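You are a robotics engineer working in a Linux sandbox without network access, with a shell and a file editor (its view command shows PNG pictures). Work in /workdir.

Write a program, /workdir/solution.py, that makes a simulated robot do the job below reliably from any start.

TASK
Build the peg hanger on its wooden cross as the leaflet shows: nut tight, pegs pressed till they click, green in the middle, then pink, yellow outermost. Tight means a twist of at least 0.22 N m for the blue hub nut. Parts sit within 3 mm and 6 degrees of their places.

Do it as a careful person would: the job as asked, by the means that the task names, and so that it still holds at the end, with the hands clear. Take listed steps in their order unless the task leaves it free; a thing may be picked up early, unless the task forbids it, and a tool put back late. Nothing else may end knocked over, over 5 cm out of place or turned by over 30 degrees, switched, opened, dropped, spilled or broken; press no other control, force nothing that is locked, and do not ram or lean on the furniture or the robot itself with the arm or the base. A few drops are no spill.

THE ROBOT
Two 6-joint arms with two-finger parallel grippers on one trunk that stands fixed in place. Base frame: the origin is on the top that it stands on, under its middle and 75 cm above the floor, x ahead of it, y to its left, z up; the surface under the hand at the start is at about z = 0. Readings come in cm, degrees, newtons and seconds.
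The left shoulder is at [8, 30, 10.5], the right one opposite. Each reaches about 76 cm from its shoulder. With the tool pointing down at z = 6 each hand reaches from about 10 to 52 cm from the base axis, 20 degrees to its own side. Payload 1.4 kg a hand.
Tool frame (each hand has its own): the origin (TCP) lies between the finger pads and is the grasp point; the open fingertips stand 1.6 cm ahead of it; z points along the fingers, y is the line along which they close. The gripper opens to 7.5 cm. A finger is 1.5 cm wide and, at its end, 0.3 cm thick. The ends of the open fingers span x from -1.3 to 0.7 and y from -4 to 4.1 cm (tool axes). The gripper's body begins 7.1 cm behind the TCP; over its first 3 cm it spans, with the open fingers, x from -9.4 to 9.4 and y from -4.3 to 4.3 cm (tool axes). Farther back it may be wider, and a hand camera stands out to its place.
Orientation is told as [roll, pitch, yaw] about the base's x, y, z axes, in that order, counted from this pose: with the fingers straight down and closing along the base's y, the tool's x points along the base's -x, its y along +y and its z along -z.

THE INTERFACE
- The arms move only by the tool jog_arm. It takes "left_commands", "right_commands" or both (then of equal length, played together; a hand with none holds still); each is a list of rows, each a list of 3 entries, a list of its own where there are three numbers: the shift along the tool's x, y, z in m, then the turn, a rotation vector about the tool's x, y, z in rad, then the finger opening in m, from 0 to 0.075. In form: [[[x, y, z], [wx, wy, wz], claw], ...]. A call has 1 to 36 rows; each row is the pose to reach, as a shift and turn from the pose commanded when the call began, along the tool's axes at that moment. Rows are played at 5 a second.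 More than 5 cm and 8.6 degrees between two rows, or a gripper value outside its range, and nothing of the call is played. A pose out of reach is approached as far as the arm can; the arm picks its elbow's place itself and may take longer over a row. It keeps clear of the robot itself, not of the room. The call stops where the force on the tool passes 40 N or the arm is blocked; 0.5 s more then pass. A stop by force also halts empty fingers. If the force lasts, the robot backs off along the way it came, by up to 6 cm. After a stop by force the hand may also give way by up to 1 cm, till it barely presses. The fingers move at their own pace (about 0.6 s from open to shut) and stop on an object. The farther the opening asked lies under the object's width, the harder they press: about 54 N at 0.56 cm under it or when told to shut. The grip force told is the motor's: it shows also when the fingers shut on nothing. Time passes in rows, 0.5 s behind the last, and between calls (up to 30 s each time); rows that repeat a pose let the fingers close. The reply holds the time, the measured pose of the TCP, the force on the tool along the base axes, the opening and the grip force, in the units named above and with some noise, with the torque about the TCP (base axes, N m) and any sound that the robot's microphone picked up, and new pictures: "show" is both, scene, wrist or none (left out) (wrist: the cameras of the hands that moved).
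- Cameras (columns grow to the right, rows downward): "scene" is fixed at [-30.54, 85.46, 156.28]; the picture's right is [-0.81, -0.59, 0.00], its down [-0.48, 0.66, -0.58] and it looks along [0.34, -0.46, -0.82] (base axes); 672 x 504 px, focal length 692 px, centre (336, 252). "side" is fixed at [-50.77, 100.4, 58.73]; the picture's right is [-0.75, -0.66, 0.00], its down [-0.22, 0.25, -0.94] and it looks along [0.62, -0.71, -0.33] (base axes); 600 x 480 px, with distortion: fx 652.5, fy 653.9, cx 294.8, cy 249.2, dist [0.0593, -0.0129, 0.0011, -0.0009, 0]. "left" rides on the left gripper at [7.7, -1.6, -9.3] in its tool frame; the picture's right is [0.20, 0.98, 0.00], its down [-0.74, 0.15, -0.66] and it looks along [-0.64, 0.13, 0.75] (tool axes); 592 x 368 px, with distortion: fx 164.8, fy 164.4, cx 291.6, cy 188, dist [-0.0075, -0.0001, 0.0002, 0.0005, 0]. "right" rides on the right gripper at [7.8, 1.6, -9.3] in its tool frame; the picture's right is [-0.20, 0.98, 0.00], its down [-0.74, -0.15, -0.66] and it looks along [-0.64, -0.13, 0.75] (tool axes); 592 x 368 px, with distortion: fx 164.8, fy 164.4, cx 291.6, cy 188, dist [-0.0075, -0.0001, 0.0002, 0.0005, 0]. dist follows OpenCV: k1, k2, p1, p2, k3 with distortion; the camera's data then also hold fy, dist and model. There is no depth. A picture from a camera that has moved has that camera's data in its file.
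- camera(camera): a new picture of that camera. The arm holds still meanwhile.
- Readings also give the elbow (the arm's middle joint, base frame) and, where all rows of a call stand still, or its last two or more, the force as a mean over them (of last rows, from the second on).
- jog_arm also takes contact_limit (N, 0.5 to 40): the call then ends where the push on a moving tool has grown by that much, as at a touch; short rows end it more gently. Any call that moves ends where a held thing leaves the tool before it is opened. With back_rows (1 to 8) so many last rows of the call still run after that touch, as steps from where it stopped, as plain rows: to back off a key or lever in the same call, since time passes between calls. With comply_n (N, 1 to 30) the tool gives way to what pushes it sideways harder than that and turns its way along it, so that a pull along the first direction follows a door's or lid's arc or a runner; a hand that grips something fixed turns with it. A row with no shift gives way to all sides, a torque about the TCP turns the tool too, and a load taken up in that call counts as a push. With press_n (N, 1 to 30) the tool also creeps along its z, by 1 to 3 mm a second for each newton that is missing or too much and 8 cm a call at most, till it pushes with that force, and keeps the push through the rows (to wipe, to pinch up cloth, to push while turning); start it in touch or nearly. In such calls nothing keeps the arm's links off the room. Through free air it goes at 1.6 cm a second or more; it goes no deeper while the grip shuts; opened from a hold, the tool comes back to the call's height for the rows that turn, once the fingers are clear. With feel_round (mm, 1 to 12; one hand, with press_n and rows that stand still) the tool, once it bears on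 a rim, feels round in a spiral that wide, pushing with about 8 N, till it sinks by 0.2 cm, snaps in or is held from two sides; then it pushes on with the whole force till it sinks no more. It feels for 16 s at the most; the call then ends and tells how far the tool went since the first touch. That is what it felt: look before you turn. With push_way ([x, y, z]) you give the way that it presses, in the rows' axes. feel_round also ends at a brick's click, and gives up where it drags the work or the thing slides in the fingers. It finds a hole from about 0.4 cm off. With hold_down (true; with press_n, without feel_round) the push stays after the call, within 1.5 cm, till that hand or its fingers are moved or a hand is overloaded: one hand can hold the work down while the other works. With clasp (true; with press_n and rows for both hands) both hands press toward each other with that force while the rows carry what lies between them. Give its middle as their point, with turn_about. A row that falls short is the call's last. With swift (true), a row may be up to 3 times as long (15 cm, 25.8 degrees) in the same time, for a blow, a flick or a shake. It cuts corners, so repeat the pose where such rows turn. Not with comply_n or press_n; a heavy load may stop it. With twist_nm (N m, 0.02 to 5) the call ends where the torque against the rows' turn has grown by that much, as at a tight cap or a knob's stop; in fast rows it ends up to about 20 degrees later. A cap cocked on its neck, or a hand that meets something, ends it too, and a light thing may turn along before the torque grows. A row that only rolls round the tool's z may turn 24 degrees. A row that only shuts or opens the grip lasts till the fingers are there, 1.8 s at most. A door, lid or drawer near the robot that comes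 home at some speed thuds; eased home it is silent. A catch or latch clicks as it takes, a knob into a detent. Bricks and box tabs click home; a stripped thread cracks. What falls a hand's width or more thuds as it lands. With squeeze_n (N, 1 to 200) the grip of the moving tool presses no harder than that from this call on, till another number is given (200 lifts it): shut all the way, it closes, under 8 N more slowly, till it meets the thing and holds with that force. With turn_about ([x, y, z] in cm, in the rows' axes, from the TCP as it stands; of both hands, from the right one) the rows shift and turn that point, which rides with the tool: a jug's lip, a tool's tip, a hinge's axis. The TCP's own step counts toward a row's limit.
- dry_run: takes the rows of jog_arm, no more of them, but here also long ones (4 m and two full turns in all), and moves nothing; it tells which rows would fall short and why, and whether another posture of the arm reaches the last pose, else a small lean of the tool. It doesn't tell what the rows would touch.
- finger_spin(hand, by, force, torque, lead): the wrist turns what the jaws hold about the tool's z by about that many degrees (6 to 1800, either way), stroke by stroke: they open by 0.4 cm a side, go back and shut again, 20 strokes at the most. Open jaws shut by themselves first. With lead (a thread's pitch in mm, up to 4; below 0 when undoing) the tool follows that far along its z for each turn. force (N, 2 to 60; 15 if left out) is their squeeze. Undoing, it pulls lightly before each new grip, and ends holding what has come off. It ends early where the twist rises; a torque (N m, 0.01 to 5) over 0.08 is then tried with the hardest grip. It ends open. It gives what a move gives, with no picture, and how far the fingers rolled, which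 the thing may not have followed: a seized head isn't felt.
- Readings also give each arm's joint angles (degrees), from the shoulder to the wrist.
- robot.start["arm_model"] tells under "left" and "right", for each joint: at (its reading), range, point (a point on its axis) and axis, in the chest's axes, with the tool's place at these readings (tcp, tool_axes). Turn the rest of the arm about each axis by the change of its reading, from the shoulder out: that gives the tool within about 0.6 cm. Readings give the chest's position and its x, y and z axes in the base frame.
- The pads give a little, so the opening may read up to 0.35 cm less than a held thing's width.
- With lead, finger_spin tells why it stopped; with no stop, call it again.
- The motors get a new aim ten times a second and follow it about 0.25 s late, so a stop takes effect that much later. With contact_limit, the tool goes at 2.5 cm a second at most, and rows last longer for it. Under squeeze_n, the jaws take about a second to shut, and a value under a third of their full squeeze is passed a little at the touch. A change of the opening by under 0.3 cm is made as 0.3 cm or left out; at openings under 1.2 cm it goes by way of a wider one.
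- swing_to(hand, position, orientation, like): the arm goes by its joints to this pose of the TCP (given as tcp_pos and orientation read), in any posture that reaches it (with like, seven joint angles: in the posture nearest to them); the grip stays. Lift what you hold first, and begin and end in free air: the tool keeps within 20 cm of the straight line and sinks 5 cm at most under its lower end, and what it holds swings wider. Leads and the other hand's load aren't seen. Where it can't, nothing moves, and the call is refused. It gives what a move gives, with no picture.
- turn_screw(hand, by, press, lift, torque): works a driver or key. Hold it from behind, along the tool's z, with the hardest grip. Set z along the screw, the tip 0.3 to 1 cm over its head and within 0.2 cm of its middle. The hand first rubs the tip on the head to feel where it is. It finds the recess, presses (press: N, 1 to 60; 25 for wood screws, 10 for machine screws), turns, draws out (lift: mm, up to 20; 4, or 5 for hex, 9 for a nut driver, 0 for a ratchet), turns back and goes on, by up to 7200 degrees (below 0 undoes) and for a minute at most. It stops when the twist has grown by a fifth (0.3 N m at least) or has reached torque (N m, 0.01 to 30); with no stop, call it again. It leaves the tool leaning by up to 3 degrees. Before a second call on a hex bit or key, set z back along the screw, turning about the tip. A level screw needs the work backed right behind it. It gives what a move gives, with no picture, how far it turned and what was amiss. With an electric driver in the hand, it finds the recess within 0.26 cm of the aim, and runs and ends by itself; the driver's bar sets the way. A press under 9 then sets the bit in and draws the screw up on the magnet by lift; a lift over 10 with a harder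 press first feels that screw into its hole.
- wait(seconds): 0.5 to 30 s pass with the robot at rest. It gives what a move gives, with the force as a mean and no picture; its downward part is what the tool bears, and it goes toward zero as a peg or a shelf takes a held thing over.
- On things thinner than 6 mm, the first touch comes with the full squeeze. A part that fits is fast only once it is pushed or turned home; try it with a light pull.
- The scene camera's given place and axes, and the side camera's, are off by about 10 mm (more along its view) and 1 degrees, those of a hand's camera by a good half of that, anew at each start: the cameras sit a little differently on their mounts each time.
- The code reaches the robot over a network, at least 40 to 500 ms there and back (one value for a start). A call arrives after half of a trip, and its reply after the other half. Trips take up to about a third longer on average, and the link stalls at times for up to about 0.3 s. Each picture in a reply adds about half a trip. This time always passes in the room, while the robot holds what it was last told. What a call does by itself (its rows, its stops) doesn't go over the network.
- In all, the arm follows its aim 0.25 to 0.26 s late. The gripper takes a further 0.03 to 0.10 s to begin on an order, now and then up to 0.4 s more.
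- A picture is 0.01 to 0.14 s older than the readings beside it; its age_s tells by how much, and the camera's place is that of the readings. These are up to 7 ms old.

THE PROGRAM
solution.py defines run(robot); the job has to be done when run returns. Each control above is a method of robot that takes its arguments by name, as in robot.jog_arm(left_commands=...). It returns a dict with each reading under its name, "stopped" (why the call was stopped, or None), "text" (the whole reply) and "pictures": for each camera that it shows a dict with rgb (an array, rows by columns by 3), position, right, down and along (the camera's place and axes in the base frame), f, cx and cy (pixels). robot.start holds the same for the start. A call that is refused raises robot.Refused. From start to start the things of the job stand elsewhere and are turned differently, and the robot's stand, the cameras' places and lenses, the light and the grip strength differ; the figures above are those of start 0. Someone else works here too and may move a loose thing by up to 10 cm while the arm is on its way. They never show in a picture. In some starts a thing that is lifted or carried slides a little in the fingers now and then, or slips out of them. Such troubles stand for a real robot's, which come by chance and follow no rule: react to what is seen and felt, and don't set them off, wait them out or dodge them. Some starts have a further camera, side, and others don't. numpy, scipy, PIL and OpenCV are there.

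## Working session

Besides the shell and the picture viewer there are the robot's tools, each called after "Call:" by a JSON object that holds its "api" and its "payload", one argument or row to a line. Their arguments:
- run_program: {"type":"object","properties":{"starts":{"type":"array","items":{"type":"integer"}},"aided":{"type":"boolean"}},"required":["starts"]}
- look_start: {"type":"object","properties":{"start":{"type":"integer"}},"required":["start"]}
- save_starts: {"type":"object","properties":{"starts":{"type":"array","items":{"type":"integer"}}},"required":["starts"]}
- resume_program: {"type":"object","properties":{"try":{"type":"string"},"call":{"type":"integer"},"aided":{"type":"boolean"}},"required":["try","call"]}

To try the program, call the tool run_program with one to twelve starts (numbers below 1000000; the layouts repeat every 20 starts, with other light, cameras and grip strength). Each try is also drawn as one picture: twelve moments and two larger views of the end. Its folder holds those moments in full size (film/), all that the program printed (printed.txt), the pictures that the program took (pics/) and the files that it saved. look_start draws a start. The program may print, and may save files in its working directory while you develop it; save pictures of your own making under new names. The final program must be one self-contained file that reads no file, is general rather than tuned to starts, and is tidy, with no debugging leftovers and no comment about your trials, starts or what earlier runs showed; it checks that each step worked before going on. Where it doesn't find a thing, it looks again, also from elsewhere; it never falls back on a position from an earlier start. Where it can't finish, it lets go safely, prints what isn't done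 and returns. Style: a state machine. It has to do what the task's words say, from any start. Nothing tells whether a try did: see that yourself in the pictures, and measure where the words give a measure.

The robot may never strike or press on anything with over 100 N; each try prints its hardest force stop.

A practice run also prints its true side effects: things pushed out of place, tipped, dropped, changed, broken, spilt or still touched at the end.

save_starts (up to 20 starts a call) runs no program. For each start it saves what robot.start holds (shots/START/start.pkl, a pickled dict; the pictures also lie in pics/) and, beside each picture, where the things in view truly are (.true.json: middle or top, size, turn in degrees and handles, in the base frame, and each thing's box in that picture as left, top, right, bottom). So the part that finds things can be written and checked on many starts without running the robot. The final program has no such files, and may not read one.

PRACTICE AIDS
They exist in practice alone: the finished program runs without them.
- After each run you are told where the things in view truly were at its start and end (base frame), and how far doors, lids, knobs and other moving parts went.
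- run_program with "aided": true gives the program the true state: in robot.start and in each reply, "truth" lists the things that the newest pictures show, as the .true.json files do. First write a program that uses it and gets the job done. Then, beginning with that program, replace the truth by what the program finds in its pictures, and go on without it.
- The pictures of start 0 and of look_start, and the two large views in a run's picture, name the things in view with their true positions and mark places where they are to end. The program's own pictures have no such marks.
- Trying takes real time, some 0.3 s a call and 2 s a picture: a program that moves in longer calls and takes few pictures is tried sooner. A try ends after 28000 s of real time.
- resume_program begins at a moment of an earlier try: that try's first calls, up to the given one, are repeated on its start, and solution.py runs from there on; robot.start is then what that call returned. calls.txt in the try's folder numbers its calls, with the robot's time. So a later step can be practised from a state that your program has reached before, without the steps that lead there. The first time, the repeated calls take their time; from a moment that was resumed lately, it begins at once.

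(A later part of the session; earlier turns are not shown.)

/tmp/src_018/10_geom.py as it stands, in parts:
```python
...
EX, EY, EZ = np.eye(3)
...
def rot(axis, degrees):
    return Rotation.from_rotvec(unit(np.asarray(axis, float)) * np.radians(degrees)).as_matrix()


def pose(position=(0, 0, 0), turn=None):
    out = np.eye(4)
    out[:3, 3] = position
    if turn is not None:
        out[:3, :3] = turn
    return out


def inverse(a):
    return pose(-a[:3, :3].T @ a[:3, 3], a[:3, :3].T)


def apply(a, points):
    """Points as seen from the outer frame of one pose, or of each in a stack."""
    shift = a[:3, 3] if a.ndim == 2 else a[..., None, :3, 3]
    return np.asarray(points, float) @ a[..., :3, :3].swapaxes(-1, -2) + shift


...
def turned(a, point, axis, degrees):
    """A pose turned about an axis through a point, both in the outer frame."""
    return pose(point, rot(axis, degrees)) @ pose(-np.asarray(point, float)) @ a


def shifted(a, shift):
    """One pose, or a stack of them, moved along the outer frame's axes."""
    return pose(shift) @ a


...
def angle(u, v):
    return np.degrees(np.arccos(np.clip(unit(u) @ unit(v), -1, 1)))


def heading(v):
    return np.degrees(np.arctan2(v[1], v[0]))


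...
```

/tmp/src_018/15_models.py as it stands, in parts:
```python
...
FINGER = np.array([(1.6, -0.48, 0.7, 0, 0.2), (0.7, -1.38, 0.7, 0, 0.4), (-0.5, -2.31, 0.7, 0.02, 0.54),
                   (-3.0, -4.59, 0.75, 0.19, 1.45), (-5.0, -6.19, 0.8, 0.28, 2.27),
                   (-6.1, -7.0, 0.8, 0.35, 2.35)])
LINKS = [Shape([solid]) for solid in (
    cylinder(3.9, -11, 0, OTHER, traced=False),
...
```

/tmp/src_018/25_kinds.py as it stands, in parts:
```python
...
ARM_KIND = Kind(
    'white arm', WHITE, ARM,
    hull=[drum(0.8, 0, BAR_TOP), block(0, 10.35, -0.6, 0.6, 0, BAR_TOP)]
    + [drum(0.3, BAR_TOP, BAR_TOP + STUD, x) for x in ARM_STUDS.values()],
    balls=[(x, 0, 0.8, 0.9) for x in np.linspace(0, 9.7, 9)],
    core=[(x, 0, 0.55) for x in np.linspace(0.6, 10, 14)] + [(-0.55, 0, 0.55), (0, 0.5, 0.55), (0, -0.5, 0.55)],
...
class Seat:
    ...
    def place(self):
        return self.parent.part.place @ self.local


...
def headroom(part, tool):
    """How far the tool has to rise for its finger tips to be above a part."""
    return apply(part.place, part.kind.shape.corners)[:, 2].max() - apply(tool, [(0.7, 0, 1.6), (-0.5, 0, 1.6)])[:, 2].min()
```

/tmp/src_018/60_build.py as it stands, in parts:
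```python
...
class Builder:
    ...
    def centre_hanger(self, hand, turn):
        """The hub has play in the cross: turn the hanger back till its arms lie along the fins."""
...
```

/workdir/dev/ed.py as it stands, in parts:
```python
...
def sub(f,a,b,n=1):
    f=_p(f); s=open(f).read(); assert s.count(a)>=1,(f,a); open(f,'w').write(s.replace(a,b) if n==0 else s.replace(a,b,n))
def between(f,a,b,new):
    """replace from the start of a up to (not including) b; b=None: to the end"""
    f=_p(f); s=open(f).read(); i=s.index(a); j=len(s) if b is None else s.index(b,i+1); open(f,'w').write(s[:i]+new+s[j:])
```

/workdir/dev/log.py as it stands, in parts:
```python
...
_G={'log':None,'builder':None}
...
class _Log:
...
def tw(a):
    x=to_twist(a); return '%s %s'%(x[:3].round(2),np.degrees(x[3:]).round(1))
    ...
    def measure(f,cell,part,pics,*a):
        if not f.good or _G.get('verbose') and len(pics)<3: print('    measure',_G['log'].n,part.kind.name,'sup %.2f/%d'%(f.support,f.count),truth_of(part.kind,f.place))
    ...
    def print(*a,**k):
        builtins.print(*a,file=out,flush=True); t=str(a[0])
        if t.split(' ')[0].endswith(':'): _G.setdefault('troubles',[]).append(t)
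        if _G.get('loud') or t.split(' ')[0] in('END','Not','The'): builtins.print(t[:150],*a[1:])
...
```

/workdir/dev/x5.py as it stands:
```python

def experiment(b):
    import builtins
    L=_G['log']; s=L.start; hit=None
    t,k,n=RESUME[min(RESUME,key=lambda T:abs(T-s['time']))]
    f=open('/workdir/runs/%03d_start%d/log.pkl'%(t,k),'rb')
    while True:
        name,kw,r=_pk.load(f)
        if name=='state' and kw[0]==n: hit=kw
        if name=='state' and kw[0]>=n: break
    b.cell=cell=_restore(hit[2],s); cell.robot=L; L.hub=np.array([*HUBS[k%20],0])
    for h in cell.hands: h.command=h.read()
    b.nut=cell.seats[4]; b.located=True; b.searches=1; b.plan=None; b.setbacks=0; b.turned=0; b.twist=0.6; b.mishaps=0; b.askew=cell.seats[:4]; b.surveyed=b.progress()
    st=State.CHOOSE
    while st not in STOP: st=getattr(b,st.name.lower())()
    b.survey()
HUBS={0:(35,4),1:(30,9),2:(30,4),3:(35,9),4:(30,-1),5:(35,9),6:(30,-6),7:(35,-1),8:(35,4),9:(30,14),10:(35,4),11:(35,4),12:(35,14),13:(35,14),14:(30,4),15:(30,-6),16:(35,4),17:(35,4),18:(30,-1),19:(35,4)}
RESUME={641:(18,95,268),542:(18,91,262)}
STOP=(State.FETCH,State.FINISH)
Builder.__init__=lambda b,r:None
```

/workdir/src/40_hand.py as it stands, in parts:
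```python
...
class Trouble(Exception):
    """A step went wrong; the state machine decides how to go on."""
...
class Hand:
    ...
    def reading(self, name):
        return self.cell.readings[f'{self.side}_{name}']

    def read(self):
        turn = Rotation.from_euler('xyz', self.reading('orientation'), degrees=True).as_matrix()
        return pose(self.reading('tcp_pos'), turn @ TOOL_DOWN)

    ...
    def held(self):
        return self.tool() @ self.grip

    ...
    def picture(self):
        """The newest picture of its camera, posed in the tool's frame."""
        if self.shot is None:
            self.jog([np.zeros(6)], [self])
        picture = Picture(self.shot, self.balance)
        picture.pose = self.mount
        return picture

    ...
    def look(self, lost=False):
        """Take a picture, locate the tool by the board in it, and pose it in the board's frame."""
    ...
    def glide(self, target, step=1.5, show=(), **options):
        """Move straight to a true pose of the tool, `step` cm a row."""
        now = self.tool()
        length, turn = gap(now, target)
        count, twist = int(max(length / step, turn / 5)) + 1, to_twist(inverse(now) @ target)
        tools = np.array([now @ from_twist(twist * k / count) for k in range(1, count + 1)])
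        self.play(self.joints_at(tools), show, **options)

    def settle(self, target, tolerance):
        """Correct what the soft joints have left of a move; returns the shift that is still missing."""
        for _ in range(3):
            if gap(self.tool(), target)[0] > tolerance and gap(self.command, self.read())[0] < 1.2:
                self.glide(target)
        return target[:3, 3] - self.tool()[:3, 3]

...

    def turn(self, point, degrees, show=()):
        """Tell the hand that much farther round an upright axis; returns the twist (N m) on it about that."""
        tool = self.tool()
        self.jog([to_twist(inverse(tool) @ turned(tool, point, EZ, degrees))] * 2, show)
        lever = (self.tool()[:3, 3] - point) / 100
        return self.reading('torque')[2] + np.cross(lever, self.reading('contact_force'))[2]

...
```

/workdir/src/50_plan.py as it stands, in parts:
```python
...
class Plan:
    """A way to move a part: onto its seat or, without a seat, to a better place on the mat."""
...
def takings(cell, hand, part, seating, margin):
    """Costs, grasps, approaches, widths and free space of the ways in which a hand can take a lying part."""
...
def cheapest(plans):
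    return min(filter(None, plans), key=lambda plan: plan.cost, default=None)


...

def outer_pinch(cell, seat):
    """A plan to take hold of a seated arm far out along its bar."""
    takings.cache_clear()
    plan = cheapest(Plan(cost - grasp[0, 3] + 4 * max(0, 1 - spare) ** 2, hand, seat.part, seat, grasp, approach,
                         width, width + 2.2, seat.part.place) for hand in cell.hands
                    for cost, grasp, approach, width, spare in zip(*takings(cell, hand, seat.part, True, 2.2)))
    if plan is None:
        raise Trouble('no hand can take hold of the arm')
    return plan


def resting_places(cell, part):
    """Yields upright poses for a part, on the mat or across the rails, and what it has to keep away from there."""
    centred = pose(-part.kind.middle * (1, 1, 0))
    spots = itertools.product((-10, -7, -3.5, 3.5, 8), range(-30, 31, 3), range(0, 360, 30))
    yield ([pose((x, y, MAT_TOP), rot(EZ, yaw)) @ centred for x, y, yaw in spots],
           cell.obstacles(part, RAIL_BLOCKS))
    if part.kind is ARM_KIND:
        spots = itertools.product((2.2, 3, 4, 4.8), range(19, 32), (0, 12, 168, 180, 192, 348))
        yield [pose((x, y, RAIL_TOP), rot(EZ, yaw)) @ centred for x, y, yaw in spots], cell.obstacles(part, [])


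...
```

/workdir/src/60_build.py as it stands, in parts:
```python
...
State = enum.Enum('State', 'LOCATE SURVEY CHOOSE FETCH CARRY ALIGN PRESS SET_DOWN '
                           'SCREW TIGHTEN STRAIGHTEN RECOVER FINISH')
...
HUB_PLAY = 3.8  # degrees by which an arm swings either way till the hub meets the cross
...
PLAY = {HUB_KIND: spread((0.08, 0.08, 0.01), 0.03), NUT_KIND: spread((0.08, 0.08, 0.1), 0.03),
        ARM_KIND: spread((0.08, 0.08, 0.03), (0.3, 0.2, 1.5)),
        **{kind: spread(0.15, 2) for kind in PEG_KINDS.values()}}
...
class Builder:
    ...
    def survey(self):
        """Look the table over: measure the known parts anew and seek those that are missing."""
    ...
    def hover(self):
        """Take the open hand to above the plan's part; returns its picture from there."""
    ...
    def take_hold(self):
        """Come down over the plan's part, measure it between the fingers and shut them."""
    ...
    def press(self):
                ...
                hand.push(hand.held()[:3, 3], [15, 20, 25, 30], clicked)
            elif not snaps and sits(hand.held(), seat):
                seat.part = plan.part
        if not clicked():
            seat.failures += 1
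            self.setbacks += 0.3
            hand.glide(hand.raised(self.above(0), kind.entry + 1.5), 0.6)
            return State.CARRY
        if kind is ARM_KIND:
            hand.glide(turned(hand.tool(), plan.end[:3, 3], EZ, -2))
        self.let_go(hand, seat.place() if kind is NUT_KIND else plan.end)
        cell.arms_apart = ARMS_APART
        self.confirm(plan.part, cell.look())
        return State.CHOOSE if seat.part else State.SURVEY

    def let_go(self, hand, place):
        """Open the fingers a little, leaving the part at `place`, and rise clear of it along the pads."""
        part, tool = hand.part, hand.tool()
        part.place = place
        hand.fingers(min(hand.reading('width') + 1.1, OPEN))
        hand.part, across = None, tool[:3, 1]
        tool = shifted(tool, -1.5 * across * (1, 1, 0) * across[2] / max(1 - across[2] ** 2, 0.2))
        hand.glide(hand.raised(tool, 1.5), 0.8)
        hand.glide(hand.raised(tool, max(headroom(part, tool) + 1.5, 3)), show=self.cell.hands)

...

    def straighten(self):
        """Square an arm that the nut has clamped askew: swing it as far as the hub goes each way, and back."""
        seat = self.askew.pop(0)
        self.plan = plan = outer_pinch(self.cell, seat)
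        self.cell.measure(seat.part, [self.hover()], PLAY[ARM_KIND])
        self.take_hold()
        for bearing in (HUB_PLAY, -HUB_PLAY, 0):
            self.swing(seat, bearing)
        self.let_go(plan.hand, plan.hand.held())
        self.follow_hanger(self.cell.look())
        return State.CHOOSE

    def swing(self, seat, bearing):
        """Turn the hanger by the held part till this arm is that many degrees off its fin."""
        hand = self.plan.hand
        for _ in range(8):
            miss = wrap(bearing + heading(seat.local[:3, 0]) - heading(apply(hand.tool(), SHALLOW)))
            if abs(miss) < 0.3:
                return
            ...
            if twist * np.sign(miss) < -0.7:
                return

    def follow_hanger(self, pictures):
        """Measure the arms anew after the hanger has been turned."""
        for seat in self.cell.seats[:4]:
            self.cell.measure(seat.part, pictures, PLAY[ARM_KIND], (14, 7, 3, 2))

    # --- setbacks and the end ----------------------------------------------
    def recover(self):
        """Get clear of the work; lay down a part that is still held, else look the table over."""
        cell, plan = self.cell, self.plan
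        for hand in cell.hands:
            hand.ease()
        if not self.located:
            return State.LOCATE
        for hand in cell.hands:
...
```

```bash
cd /workdir; sed -e "s/[]['\(),]//g" runs/019_start95/trace.txt | grep -v "^      " | cut -c1-175 | head -70
```

```text
CHOOSE n=0 t=0 cpu=1 
STRAIGHTEN n=0 t=0 cpu=1 
    shut 9 1.12 51.9
    swing 3.8 miss 3.6 twist -0.03 10 arm 37.2 -6.1 2.0 arm 22.9 -6.1 -178.0 arm 30.1 1.1 91.0 arm 30.0 -13.3 -88.0 nut 30.0 -6.1 -114.0 hub 30.0 -6.1 -92.0 ard 30.0 -6.0 -90.
    swing 3.8 miss 3.0 twist -0.60 11 arm 37.2 -6.1 2.0 arm 22.9 -6.1 -178.0 arm 30.1 1.1 91.0 arm 30.0 -13.3 -88.0 nut 30.0 -6.1 -114.0 hub 30.0 -6.1 -92.0 ard 30.0 -6.0 -90.
    swing 3.8 miss 3.0 twist -0.93 12 arm 37.2 -6.0 3.0 arm 22.9 -6.1 -178.0 arm 30.1 1.1 91.0 arm 30.0 -13.3 -88.0 nut 30.0 -6.1 -114.0 hub 30.0 -6.1 -92.0 ard 30.0 -6.0 -90.
    swing -3.8 miss -4.8 twist -0.18 13 arm 37.2 -6.0 3.0 arm 22.9 -6.1 -178.0 arm 30.1 1.1 91.0 arm 30.0 -13.3 -88.0 nut 30.0 -6.1 -114.0 hub 30.0 -6.1 -92.0 ard 30.0 -6.0 -9
    swing -3.8 miss -4.6 twist 0.11 14 arm 37.1 -6.1 2.0 arm 22.8 -6.1 -178.0 arm 30.0 1.1 91.0 arm 30.0 -13.2 -88.0 nut 30.0 -6.1 -114.0 hub 30.0 -6.1 -92.0 ard 30.0 -6.0 -90
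    swing -3.8 miss -4.1 twist 0.33 15 arm 37.1 -6.1 0.0 arm 22.8 -6.0 -178.0 arm 30.0 1.2 91.0 arm 30.0 -13.2 -88.0 nut 29.9 -6.0 -114.0 hub 30.0 -6.0 -91.0 ard 30.0 -6.0 -90
    swing -3.8 miss -3.5 twist 0.30 16 arm 37.1 -6.0 -1.0 arm 22.8 -6.0 -178.0 arm 29.9 1.3 91.0 arm 30.0 -13.1 -88.0 nut 29.9 -5.9 -113.0 hub 29.9 -5.9 -91.0 ard 30.0 -6.0 -9
    swing -3.8 miss -3.3 twist 0.72 17 arm 37.1 -6.1 -1.0 arm 22.8 -6.0 -178.0 arm 29.9 1.3 91.0 arm 30.0 -13.1 -88.0 nut 29.9 -5.9 -113.0 hub 29.9 -5.9 -91.0 ard 30.0 -6.0 -9
    swing 0.0 miss 0.6 twist 0.66 18 arm 37.1 -6.1 -1.0 arm 22.8 -6.0 -178.0 arm 29.9 1.3 91.0 arm 30.0 -13.1 -88.0 nut 29.9 -5.9 -113.0 hub 29.9 -5.9 -91.0 ard 30.0 -6.0 -90.
    swing 0.0 miss 0.5 twist 0.58 19 arm 37.1 -6.1 -1.0 arm 22.8 -6.0 -178.0 arm 29.9 1.3 91.0 arm 30.0 -13.1 -88.0 nut 29.9 -5.9 -113.0 hub 29.9 -5.9 -91.0 ard 30.0 -6.0 -90.
    swing 0.0 miss 0.4 twist 0.54 20 arm 37.1 -6.1 -1.0 arm 22.8 -6.0 -178.0 arm 29.9 1.3 91.0 arm 30.0 -13.1 -88.0 nut 29.9 -5.9 -113.0 hub 29.9 -5.9 -91.0 ard 30.0 -6.0 -90.
    swing 0.0 miss 0.4 twist 0.40 21 arm 37.1 -6.1 -1.0 arm 22.8 -6.0 -178.0 arm 29.9 1.3 92.0 arm 30.0 -13.1 -88.0 nut 29.9 -5.9 -113.0 hub 29.9 -5.9 -91.0 ard 30.0 -6.0 -90.
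    swing 0.0 miss 0.4 twist 0.33 22 arm 37.1 -6.0 -1.0 arm 22.8 -6.0 -178.0 arm 29.9 1.3 92.0 arm 30.0 -13.1 -88.0 nut 29.9 -5.9 -113.0 hub 29.9 -5.9 -91.0 ard 30.0 -6.0 -90.
    swing 0.0 miss 0.5 twist 0.35 23 arm 37.1 -6.0 -1.0 arm 22.8 -6.0 -178.0 arm 29.9 1.3 92.0 arm 30.0 -13.1 -88.0 nut 29.9 -5.9 -113.0 hub 29.9 -5.9 -91.0 ard 30.0 -6.0 -90.
    swing 0.0 miss 0.4 twist 0.23 24 arm 37.1 -6.0 -1.0 arm 22.8 -6.0 -178.0 arm 29.9 1.3 92.0 arm 30.0 -13.1 -88.0 nut 29.9 -5.9 -113.0 hub 29.9 -5.9 -91.0 ard 30.0 -6.0 -90.
    swing 0.0 miss 0.3 twist 0.16 25 arm 37.1 -6.0 -1.0 arm 22.8 -6.0 -178.0 arm 29.9 1.3 92.0 arm 30.0 -13.1 -88.0 nut 29.9 -5.9 -113.0 hub 29.9 -5.9 -90.0 ard 30.0 -6.0 -90.
    look 28 left located False 0. 0. 0. 0. 0. 0.
    measure 28 white arm sup 0.00/5 0.21 7.14 9.32 y89.2 t0.0 | off  0.31 -0.16  0.02 y92.0 t0
    measure 28 white arm sup 0.00/0 -7.16  0.1   9.29 y-179.8 t0.2 | off  0.04  0.1  -0.01 y-178.0 t0
CHOOSE n=28 t=679 cpu=7 
STRAIGHTEN n=28 t=679 cpu=7 
    shut 36 1.08 51.7
    swing 3.8 miss 3.3 twist 0.05 37 arm 37.2 -5.9 0.0 arm 22.9 -6.2 -177.0 arm 29.8 1.3 93.0 arm 30.2 -13.1 -87.0 nut 30.0 -5.9 -112.0 hub 30.0 -5.9 -89.0 ard 30.0 -6.0 -90.0
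    swing 3.8 miss 1.7 twist -0.15 38 arm 37.1 -5.8 1.0 arm 22.9 -6.2 -176.0 arm 29.6 1.2 95.0 arm 30.3 -13.1 -87.0 nut 30.0 -5.9 -111.0 hub 30.0 -5.9 -89.0 ard 30.0 -6.0 -90.
    swing 3.8 miss 0.4 twist 0.02 39 arm 37.1 -5.7 1.0 arm 22.9 -6.3 -175.0 arm 29.5 1.2 96.0 arm 30.4 -13.1 -86.0 nut 30.0 -5.9 -110.0 hub 30.0 -5.9 -88.0 ard 30.0 -6.0 -90.0
    swing -3.8 miss -7.8 twist 0.10 40 arm 37.0 -5.8 1.0 arm 22.8 -6.2 -176.0 arm 29.6 1.3 93.0 arm 30.2 -13.1 -87.0 nut 29.9 -5.9 -111.0 hub 29.9 -5.9 -89.0 ard 30.0 -6.0 -90
    swing -3.8 miss -6.8 twist 0.19 41 arm 37.0 -6.0 -1.0 arm 22.8 -6.1 -177.0 arm 29.9 1.3 90.0 arm 30.0 -13.1 -88.0 nut 29.9 -5.9 -112.0 hub 29.9 -5.9 -90.0 ard 30.0 -6.0 -9
    swing -3.8 miss -4.5 twist 0.11 42 arm 37.1 -6.0 -1.0 arm 22.8 -6.0 -178.0 arm 30.2 1.3 87.0 arm 30.0 -13.1 -88.0 nut 30.0 -5.9 -113.0 hub 29.9 -5.9 -91.0 ard 30.0 -6.0 -9
    swing -3.8 miss -1.7 twist 0.07 43 arm 37.1 -6.1 -2.0 arm 22.8 -5.8 -179.0 arm 30.4 1.3 86.0 arm 29.9 -13.1 -89.0 nut 30.0 -5.9 -114.0 hub 30.0 -5.9 -92.0 ard 30.0 -6.0 -9
    swing 0.0 miss 3.6 twist -0.25 44 arm 37.1 -6.1 -1.0 arm 22.9 -5.9 -179.0 arm 30.3 1.3 88.0 arm 30.0 -13.1 -89.0 nut 30.0 -5.9 -114.0 hub 30.0 -5.9 -92.0 ard 30.0 -6.0 -90
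    swing 0.0 miss 2.2 twist -0.14 45 arm 37.1 -6.1 -1.0 arm 22.9 -6.1 -178.0 arm 30.1 1.3 90.0 arm 30.2 -13.1 -88.0 nut 30.1 -6.0 -113.0 hub 30.0 -6.0 -90.0 ard 30.0 -6.0 -90
    swing 0.0 miss 0.3 twist 0.17 46 arm 37.2 -6.0 -1.0 arm 22.9 -6.1 -177.0 arm 30.0 1.3 91.0 arm 30.2 -13.1 -87.0 nut 30.1 -6.0 -112.0 hub 30.0 -6.0 -90.0 ard 30.0 -6.0 -90.
    measure 49 white arm sup 0.67/21  7.1  -0.03  9.25 y-1.6 t1.0 | off -0.1  -0.03 -0.05 y-1.0 t0
    measure 49 white arm sup 0.73/11  0.16 -7.05  9.34 y-86.5 t0.2 | off -0.04  0.05  0.04 y-87.0 t0
CHOOSE n=49 t=712 cpu=11 
STRAIGHTEN n=49 t=712 cpu=11 
    shut 55 1.12 52.2
    swing 3.8 miss 3.5 twist -0.67 56 arm 37.1 -6.1 -1.0 arm 22.8 -6.1 -177.0 arm 30.0 1.2 90.0 arm 30.0 -13.2 -88.0 nut 29.9 -6.0 -113.0 hub 29.9 -6.0 -91.0 ard 30.0 -6.0 -90
    swing 3.8 miss 3.6 twist -1.29 57 arm 37.1 -6.1 -1.0 arm 22.8 -6.1 -177.0 arm 30.0 1.2 90.0 arm 30.0 -13.2 -88.0 nut 29.9 -6.0 -113.0 hub 29.9 -6.0 -91.0 ard 30.0 -6.0 -90
    swing -3.8 miss -4.0 twist -0.57 58 arm 37.1 -6.1 -1.0 arm 22.8 -6.1 -177.0 arm 30.0 1.2 90.0 arm 30.0 -13.2 -88.0 nut 29.9 -6.0 -113.0 hub 29.9 -6.0 -91.0 ard 30.0 -6.0 -
    swing -3.8 miss -4.0 twist -0.05 59 arm 37.1 -6.1 -1.0 arm 22.8 -6.1 -178.0 arm 30.1 1.2 89.0 arm 30.0 -13.2 -89.0 nut 30.0 -6.0 -114.0 hub 30.0 -6.0 -91.0 ard 30.0 -6.0 -
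    swing -3.8 miss -4.0 twist 0.22 60 arm 37.2 -6.1 -1.0 arm 22.9 -6.1 -178.0 arm 30.2 1.2 89.0 arm 29.9 -13.2 -90.0 nut 30.0 -6.0 -114.0 hub 30.0 -6.0 -91.0 ard 30.0 -6.0 -9
    swing -3.8 miss -3.5 twist 0.50 61 arm 37.2 -6.1 -1.0 arm 22.9 -6.1 -178.0 arm 30.1 1.2 90.0 arm 30.0 -13.2 -90.0 nut 30.0 -6.0 -113.0 hub 30.0 -6.0 -91.0 ard 30.0 -6.0 -9
    swing -3.8 miss -3.5 twist 0.91 62 arm 37.2 -6.1 -1.0 arm 22.9 -6.1 -177.0 arm 30.1 1.2 90.0 arm 30.0 -13.2 -91.0 nut 30.1 -6.0 -113.0 hub 30.1 -6.0 -90.0 ard 30.0 -6.0 -9
    swing 0.0 miss 0.3 twist 0.93 63 arm 37.2 -6.1 -1.0 arm 22.9 -6.1 -178.0 arm 30.1 1.2 90.0 arm 30.0 -13.2 -91.0 nut 30.1 -6.0 -113.0 hub 30.1 -6.0 -90.0 ard 30.0 -6.0 -90.
    swing 0.0 miss 0.3 twist 0.80 64 arm 37.2 -6.1 -1.0 arm 22.9 -6.1 -178.0 arm 30.0 1.2 90.0 arm 30.0 -13.2 -91.0 nut 30.1 -6.0 -112.0 hub 30.1 -6.0 -90.0 ard 30.0 -6.0 -90.
    swing 0.0 miss 0.3 twist 0.67 65 arm 37.2 -6.1 -1.0 arm 22.9 -6.1 -178.0 arm 30.0 1.2 90.0 arm 30.0 -13.2 -91.0 nut 30.1 -6.0 -112.0 hub 30.1 -6.0 -90.0 ard 30.0 -6.0 -90.
    swing 0.0 miss 0.3 twist 0.63 66 arm 37.2 -6.1 -1.0 arm 22.9 -6.1 -178.0 arm 30.0 1.2 90.0 arm 30.0 -13.2 -91.0 nut 30.1 -6.0 -112.0 hub 30.1 -6.0 -90.0 ard 30.0 -6.0 -90.
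    swing 0.0 miss 0.3 twist 0.43 67 arm 37.2 -6.1 -1.0 arm 22.9 -6.1 -178.0 arm 30.0 1.2 90.0 arm 30.0 -13.2 -91.0 nut 30.1 -6.0 -112.0 hub 30.1 -6.0 -90.0 ard 30.0 -6.0 -90.
    swing 0.0 miss 0.3 twist 0.42 68 arm 37.2 -6.1 -1.0 arm 22.9 -6.1 -178.0 arm 30.0 1.2 90.0 arm 30.0 -13.2 -91.0 nut 30.1 -6.0 -112.0 hub 30.1 -6.0 -90.0 ard 30.0 -6.0 -90.
    look 71 left located False 0. 0. 0. 0. 0. 0.
    measure 71 white arm sup 0.93/15  7.09 -0.03  9.25 y-1.6 t1.0 | off -0.11  0.07 -0.05 y-1.0 t0
    measure 71 white arm sup 1.00/8 0.08 7.27 9.36 y90.1 t0.6 | off 0.08 0.07 0.06 y90.0 t0
CHOOSE n=71 t=746 cpu=15 
STRAIGHTEN n=71 t=746 cpu=15 
    shut 75 1.12 52.0
    swing 3.8 miss 3.5 twist -0.71 76 arm 37.2 -6.0 -1.0 arm 22.9 -6.0 -178.0 arm 30.0 1.3 90.0 arm 30.0 -13.1 -91.0 nut 30.0 -5.9 -112.0 hub 30.0 -5.9 -90.0 ard 30.0 -6.0 -90
    swing -3.8 miss -3.9 twist 0.01 77 arm 37.2 -6.1 -1.0 arm 22.9 -6.0 -178.0 arm 30.0 1.3 90.0 arm 30.0 -13.1 -91.0 nut 30.0 -5.9 -112.0 hub 30.0 -5.9 -90.0 ard 30.0 -6.0 -9
    swing -3.8 miss -3.8 twist 0.15 78 arm 37.1 -6.4 -2.0 arm 22.9 -6.0 180.0 arm 30.1 1.1 90.0 arm 29.8 -13.3 -92.0 nut 30.0 -6.1 -114.0 hub 30.0 -6.1 -91.0 ard 30.0 -6.0 -90
    swing -3.8 miss -3.4 twist 0.57 79 arm 37.1 -6.4 -2.0 arm 22.9 -6.0 180.0 arm 30.1 1.1 90.0 arm 29.8 -13.3 -92.0 nut 30.0 -6.1 -114.0 hub 30.0 -6.1 -91.0 ard 30.0 -6.0 -90
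    swing -3.8 miss -3.4 twist 0.93 80 arm 37.1 -6.4 -2.0 arm 22.9 -6.0 179.0 arm 30.1 1.1 90.0 arm 29.8 -13.3 -92.0 nut 30.0 -6.1 -113.0 hub 30.0 -6.1 -91.0 ard 30.0 -6.0 -90
    swing 0.0 miss 0.4 twist 1.01 81 arm 37.1 -6.4 -2.0 arm 22.9 -6.0 179.0 arm 30.1 1.1 90.0 arm 29.8 -13.3 -92.0 nut 30.0 -6.1 -113.0 hub 30.0 -6.1 -91.0 ard 30.0 -6.0 -90.0
    swing 0.0 miss 0.4 twist 0.93 82 arm 37.1 -6.3 -2.0 arm 22.9 -6.0 179.0 arm 30.1 1.1 90.0 arm 29.9 -13.3 -92.0 nut 30.0 -6.1 -113.0 hub 30.0 -6.1 -91.0 ard 30.0 -6.0 -90.0
    swing 0.0 miss 0.4 twist 0.66 83 arm 37.1 -6.3 -2.0 arm 22.9 -6.0 179.0 arm 30.1 1.1 90.0 arm 29.9 -13.3 -92.0 nut 30.0 -6.1 -113.0 hub 30.0 -6.1 -91.0 ard 30.0 -6.0 -90.0
    swing 0.0 miss 0.4 twist 0.52 84 arm 37.1 -6.3 -2.0 arm 22.9 -6.0 179.0 arm 30.1 1.1 90.0 arm 29.9 -13.3 -92.0 nut 30.0 -6.1 -113.0 hub 30.0 -6.1 -91.0 ard 30.0 -6.0 -90.0
    swing 0.0 miss 0.4 twist 0.40 85 arm 37.1 -6.3 -2.0 arm 22.9 -6.0 179.0 arm 30.1 1.1 90.0 arm 29.9 -13.3 -92.0 nut 30.0 -6.1 -113.0 hub 30.0 -6.1 -91.0 ard 30.0 -6.0 -90.0
    swing 0.0 miss 0.4 twist 0.22 86 arm 37.1 -6.3 -2.0 arm 22.9 -6.0 179.0 arm 30.1 1.1 90.0 arm 29.9 -13.3 -92.0 nut 30.0 -6.1 -113.0 hub 30.0 -6.1 -90.0 ard 30.0 -6.0 -90.0
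```

```bash
cd /workdir; cat > /tmp/e.py <<'E'
exec(open('/workdir/dev/ed.py').read())
B='60_build.py'
between(B,"    def straighten(self):","    # --- setbacks and the end",'''    def straighten(self):
        """Square an arm that the nut has clamped askew: swing it as far as the hub goes each way, and back."""
        cell, seat = self.cell, self.askew.pop(0)
        self.plan = outer_pinch(cell, seat)
        hand = self.plan.hand
        cell.measure(seat.part, [self.hover()], PLAY[ARM_KIND], (12, 6, 3, 2))
        self.take_hold()
        straight = pose((*seat.local[:2, 3], seat.part.place[2, 3]), seat.local[:3, :3]) @ inverse(hand.grip)
        for bearing in (HUB_PLAY, -HUB_PLAY, 0):
            tool = turned(straight, (0, 0, 0), EZ, bearing)
            hand.glide(tool, 0.4, [hand])
            hand.look()
            hand.settle(tool, 0.07)
            hand.shot=None; hand.picture(); print('    swing %.1f'%bearing,_G['log'].n,tw(inverse(tool)@hand.tool()),hand.reading('contact_force'),hand.reading('torque')[2],[(x['name'][-3:],np.round(x['centre'][:2]-_G['log'].hub[:2],1),round((x['yaw']+45)%90-45)) for x in _G['log'].fresh if 'hub' in x['name'] or 'hanger arm' in x['name']])
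        self.let_go(hand, hand.held())
        return State.CHOOSE if self.askew else State.SURVEY

''')
sub(B,"""        if kind is ARM_KIND:
            hand.glide(turned(hand.tool(), plan.end[:3, 3], EZ, -2))
""","""        if seat.parent.kind is ARM_KIND:
            self.centre_hanger()
""")
sub(B,"    def let_go(self, hand, place):",'''    def centre_hanger(self):
        """The hub has play in the cross: by the held peg, turn the hanger till this arm lies along its fin."""
        plan, hand, arm = self.plan, self.plan.hand, self.plan.seat.parent
        along = heading(arm.local[:3, 0])
        back = pose(turn=rot(EZ, along - heading(plan.end[:3, 3])))
        plan.end, arm.part.place = back @ plan.end, back @ arm.part.place
        tool = pose(turn=rot(EZ, along - heading(hand.held()[:3, 3]))) @ hand.tool()
        hand.glide(tool, 0.4)
        hand.settle(tool, 0.12)

    def let_go(self, hand, place):''')
between('50_plan.py',"def outer_pinch(","def resting_places(",'''def outer_pinch(cell, seat):
    """A plan to take hold of a seated arm far out along its bar, the finger tips well above the fin."""
    takings.cache_clear()
    plans = []
    for hand in cell.hands:
        for cost, grasp, approach, width, spare in zip(*takings(cell, hand, seat.part, True, 2.2)):
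            up = (0.45 - apply(grasp, FINGER_TIPS)[:, 2].min()) * EZ
            cost += 4 * max(0, 1 - spare) ** 2 + angle(grasp[:3, 2], -EZ) / 10 - grasp[0, 3]
            plans.append(Plan(cost, hand, seat.part, seat, shifted(grasp, up), shifted(approach, up),
                              width, width + 2.2, seat.part.place))
    if not plans:
        raise Trouble('no hand can take hold of the arm')
    return cheapest(plans)


''')
sub('25_kinds.py',"apply(tool, [(0.7, 0, 1.6), (-0.5, 0, 1.6)])[:, 2].min()","apply(tool, FINGER_TIPS)[:, 2].min()")
sub('15_models.py',"LINKS = [","FINGER_TIPS = [(x, 0, FINGER[0, 0]) for x in FINGER[0, 1:3]]\nLINKS = [")
sub('40_hand.py',"def turn(self, point, degrees, show=()):","def turn(self, point, degrees):")
sub('40_hand.py',"EZ, degrees))] * 2, show)","EZ, degrees))] * 2)")
sub('dev/x5.py',"    b.survey()\n","")
E
python /tmp/e.py; python dev/build.py dev/x5.py
```

```text
2348 lines
```

Call:
{"api": "resume_program", "payload": {
  "try": "018_start95",
  "call": 268,
  "aided": true
}}

```text
start 95: the program ran to its end; ended at 773 s after 91 calls; force stops 0; side effects: none; picture: runs/020_start95/film.png
truly, at the start (base frame, cm): white hanger arm middle [33.2, 12.0, 2.7], turned 0.0 degrees; white hanger arm middle [35.4, 27.6, 1.4], turned -88.0 degrees; white hanger arm middle [20.0, 28.5, 1.8], turned 112.0 degrees; white hanger arm middle [15.4, 14.2, 1.6], turned -122.0 degrees; blue hub nut middle [28.8, 32.1, 1.9], turned 165.0 degrees; green hanger peg middle [36.5, -31.0, 4.5], turned -90.0 degrees; pink hanger peg middle [22.5, -25.0, 4.5], turned -90.0 degrees; pink hanger peg middle [22.5, -37.0, 4.5], turned -90.0 degrees; pink hanger peg middle [29.5, -31.0, 4.5], turned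 -90.0 degrees; pink hanger peg middle [36.5, -37.0, 4.5], turned -90.0 degrees; yellow hanger peg middle [22.5, -31.0, 4.5], turned -90.0 degrees; yellow hanger peg middle [29.5, -25.0, 4.5], turned -90.0 degrees; yellow hanger peg middle [29.5, -37.0, 4.5], turned -90.0 degrees; yellow hanger peg middle [36.5, -25.0, 4.5], turned -90.0 degrees; blue hanger hub middle [30.0, -6.0, 5.9], turned -90.0 degrees; peg hanger leaflet middle [56.5, -9.5, 13.3], turned -91.0 degrees
truly, at the end (base frame, cm): white hanger arm middle [37.2, -6.2, 9.3], turned -1.0 degrees; white hanger arm middle [22.7, -5.9, 9.3], turned -179.0 degrees; white hanger arm middle [30.3, 1.2, 9.3], turned 88.0 degrees; white hanger arm middle [29.8, -13.1, 9.3], turned -92.0 degrees; blue hub nut middle [30.0, -6.0, 10.9], turned -114.0 degrees; green hanger peg middle [36.5, -31.0, 4.5], turned -90.0 degrees; pink hanger peg middle [22.5, -25.0, 4.5], turned -90.0 degrees; pink hanger peg middle [22.5, -37.0, 4.5], turned -90.0 degrees; pink hanger peg middle [29.5, -31.0, 4.5], turned -90.0 degrees; pink hanger peg middle [36.5, -37.0, 4.5], turned -90.0 degrees; yellow hanger peg middle [22.5, -31.0, 4.5], turned -90.0 degrees; yellow hanger peg middle [29.5, -25.0, 4.5], turned -90.0 degrees; yellow hanger peg middle [29.5, -37.0, 4.5], turned -90.0 degrees; yellow hanger peg middle [36.5, -25.0, 4.5], turned -90.0 degrees; blue hanger hub middle [30.0, -6.0, 5.9], turned -92.0 degrees; peg hanger board middle [30.0, -6.0, 4.1], turned -90.0 degrees
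END t=773 calls=91 cpu=12 rss=224 setbacks=0.0 {}
```

```bash
cd /workdir; sed -e "s/[]['\(),]//g" -e 's/array//g' -e 's/  */ /g' runs/020_start95/trace.txt | grep -v "peg" | cut -c1-200 | head -50
```

```text
CHOOSE n=0 t=0 cpu=1 
STRAIGHTEN n=0 t=0 cpu=1 
 shut 7 1.08 51.5
 swing 3.8 12 0.05 -0.02 -0.05 0. -0. -0.4 0.1 0.8 0.3 -0.04 arm 7.1 0.2 4 arm -7.2 -0.3 4 arm -0.3 7.1 3 arm 0. -7.2 1 nut 0. -0.1 -22 hub 0. -0.1 1
 swing -3.8 17 0.05 -0.07 0.03 0. 0. 0.2 0.2 0.3 -0.2 0.08 arm 7.1 -0.6 -4 arm -7.2 0.1 0 arm 0.3 7.1 -1 arm -0.2 -7.2 0 nut 0. -0.1 -26 hub 0. -0.1 -3
 swing 0.0 20 0.03 0.01 -0.02 -0.1 0.2 0.3 -1.8 -0.4 -0.8 -0.05 arm 7.2 -0.2 0 arm -7.2 -0.2 3 arm -0.1 7.1 1 arm 0. -7.2 2 nut 0. -0.1 -23 hub 0. -0.1 -1
CHOOSE n=23 t=671 cpu=3 
STRAIGHTEN n=23 t=671 cpu=3 
 shut 28 1.08 52.1
 swing 3.8 32 0.02 0.01 -0.01 -0.4 -0.1 -0.1 1.7 -1.8 1.3 0.03 arm 7.1 0.1 1 arm -7.2 -0.3 3 arm -0.4 7.1 4 arm 0.2 -7.2 3 nut -0.1 0. -21 hub -0.1 0. 1
 swing -3.8 37 -0.02 -0.07 -0.03 0.3 0.1 0.3 -1.0 0.6 0.6 -0.01 arm 7.2 -0.1 0 arm -7.1 -0.2 2 arm 0.3 7. -4 arm 0. -7.3 2 nut 0. -0.1 -23 hub 0. -0.1 -1
 swing 0.0 41 -0.05 0.02 -0. -0.1 -0.3 -0.3 1.6 -1.0 1.3 -0.19 arm 7.2 -0.1 1 arm -7.1 -0.1 2 arm 0.1 7.1 0 arm 0.1 -7.2 1 nut 0. -0.1 -23 hub 0. -0.1 -1
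CHOOSE n=44 t=700 cpu=4 
STRAIGHTEN n=44 t=700 cpu=4 
 shut 49 1.08 51.8
 swing 3.8 54 0.07 0.15 -0. -0.7 0.1 -0.3 -2.0 0.1 2.3 0.01 arm 7.3 0. 1 arm -7.1 -0.2 2 arm 0. 7.1 1 arm 0.3 -7.2 4 nut 0.1 -0.1 -22 hub 0.1 -0.1 0
 swing -3.8 59 -0.02 -0.13 0. 0.5 -0.1 0.3 -1.8 -1.7 1.8 0.05 arm 7.3 0. 1 arm -7.1 -0.3 3 arm 0. 7.1 1 arm -0.2 -7.2 -4 nut 0.1 -0.1 -22 hub 0.1 -0.1 0
 swing 0.0 62 -0. -0.02 -0.01 0.2 0.1 0.4 -0.8 -0.7 0.2 -0.02 arm 7.1 0.1 2 arm -7.2 -0.3 3 arm -0.2 7.1 2 arm 0. -7.1 0 nut -0.1 0. -22 hub -0.1 0. 1
CHOOSE n=65 t=731 cpu=6 
STRAIGHTEN n=65 t=731 cpu=6 
 shut 70 1.12 51.7
 swing 3.8 75 -0.08 0.01 0.03 -0.1 -0.3 -0.2 1.4 1.2 0.5 0.0 arm 7.1 0.1 2 arm -7.2 -0.4 5 arm -0.2 7.1 2 arm 0. -7.2 0 nut -0.1 -0.1 -21 hub -0.1 0. 1
 swing -3.8 80 -0.16 -0.01 0.01 0.2 -0.3 0.5 2.8 -0.7 0.7 0.01 arm 7.2 -0.4 -2 arm -7.2 0.5 -4 arm 0.4 7.1 -2 arm -0.3 -7.1 -2 nut 0. 0. -26 hub 0. 0. -3
 swing 0.0 84 -0.09 0.02 0. -0. -0.4 -0.3 3.2 0.6 0.9 -0.01 arm 7.1 -0.2 -1 arm -7.3 0.1 1 arm 0.3 7.1 -2 arm -0.2 -7.1 -2 nut 0. 0. -24 hub 0. 0. -2
SURVEY n=87 t=758 cpu=9 
 hub -0.04 -0.01 5.89 y-0.0 t0.0 | off -0.04 -0.01 -0.01 y-92.0 t0 
 white arm -0.25 -7.09 9.33 y-91.8 t0.3 | off -0.05 0.01 0.03 y-92.0 t0 seat -0.06 -0.06 0.03 0.3 -0.1 -1.8
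 white arm 0.26 7.14 9.36 y87.4 t0.4 | off -0.04 -0.06 0.06 y88.0 t0 seat 0. -0.08 0.1 -0.1 0.3 -2.6
 white arm 7.14 -0.2 9.28 y-1.1 t0.2 | off -0.06 0. -0.02 y-1.0 t0 seat 0.02 -0.09 -0. 0.2 0.1 -1.1
 white arm -7.24 0.06 9.3 y-179.3 t0.2 | off 0.06 -0.04 -0. y-179.0 t0 seat 0.05 -0.13 0.02 -0.1 0.3 0.7
 blue nut -0.03 0.01 10.85 y0.0 t0.0 | off -0.03 0.01 -0.05 y-114.0 t0 seat 0.01 0.02 -1.14 0. -0. 0.
CHOOSE n=91 t=773 cpu=12 
END t=773 calls=91 cpu=12 rss=224 setbacks=0.0 {}
```

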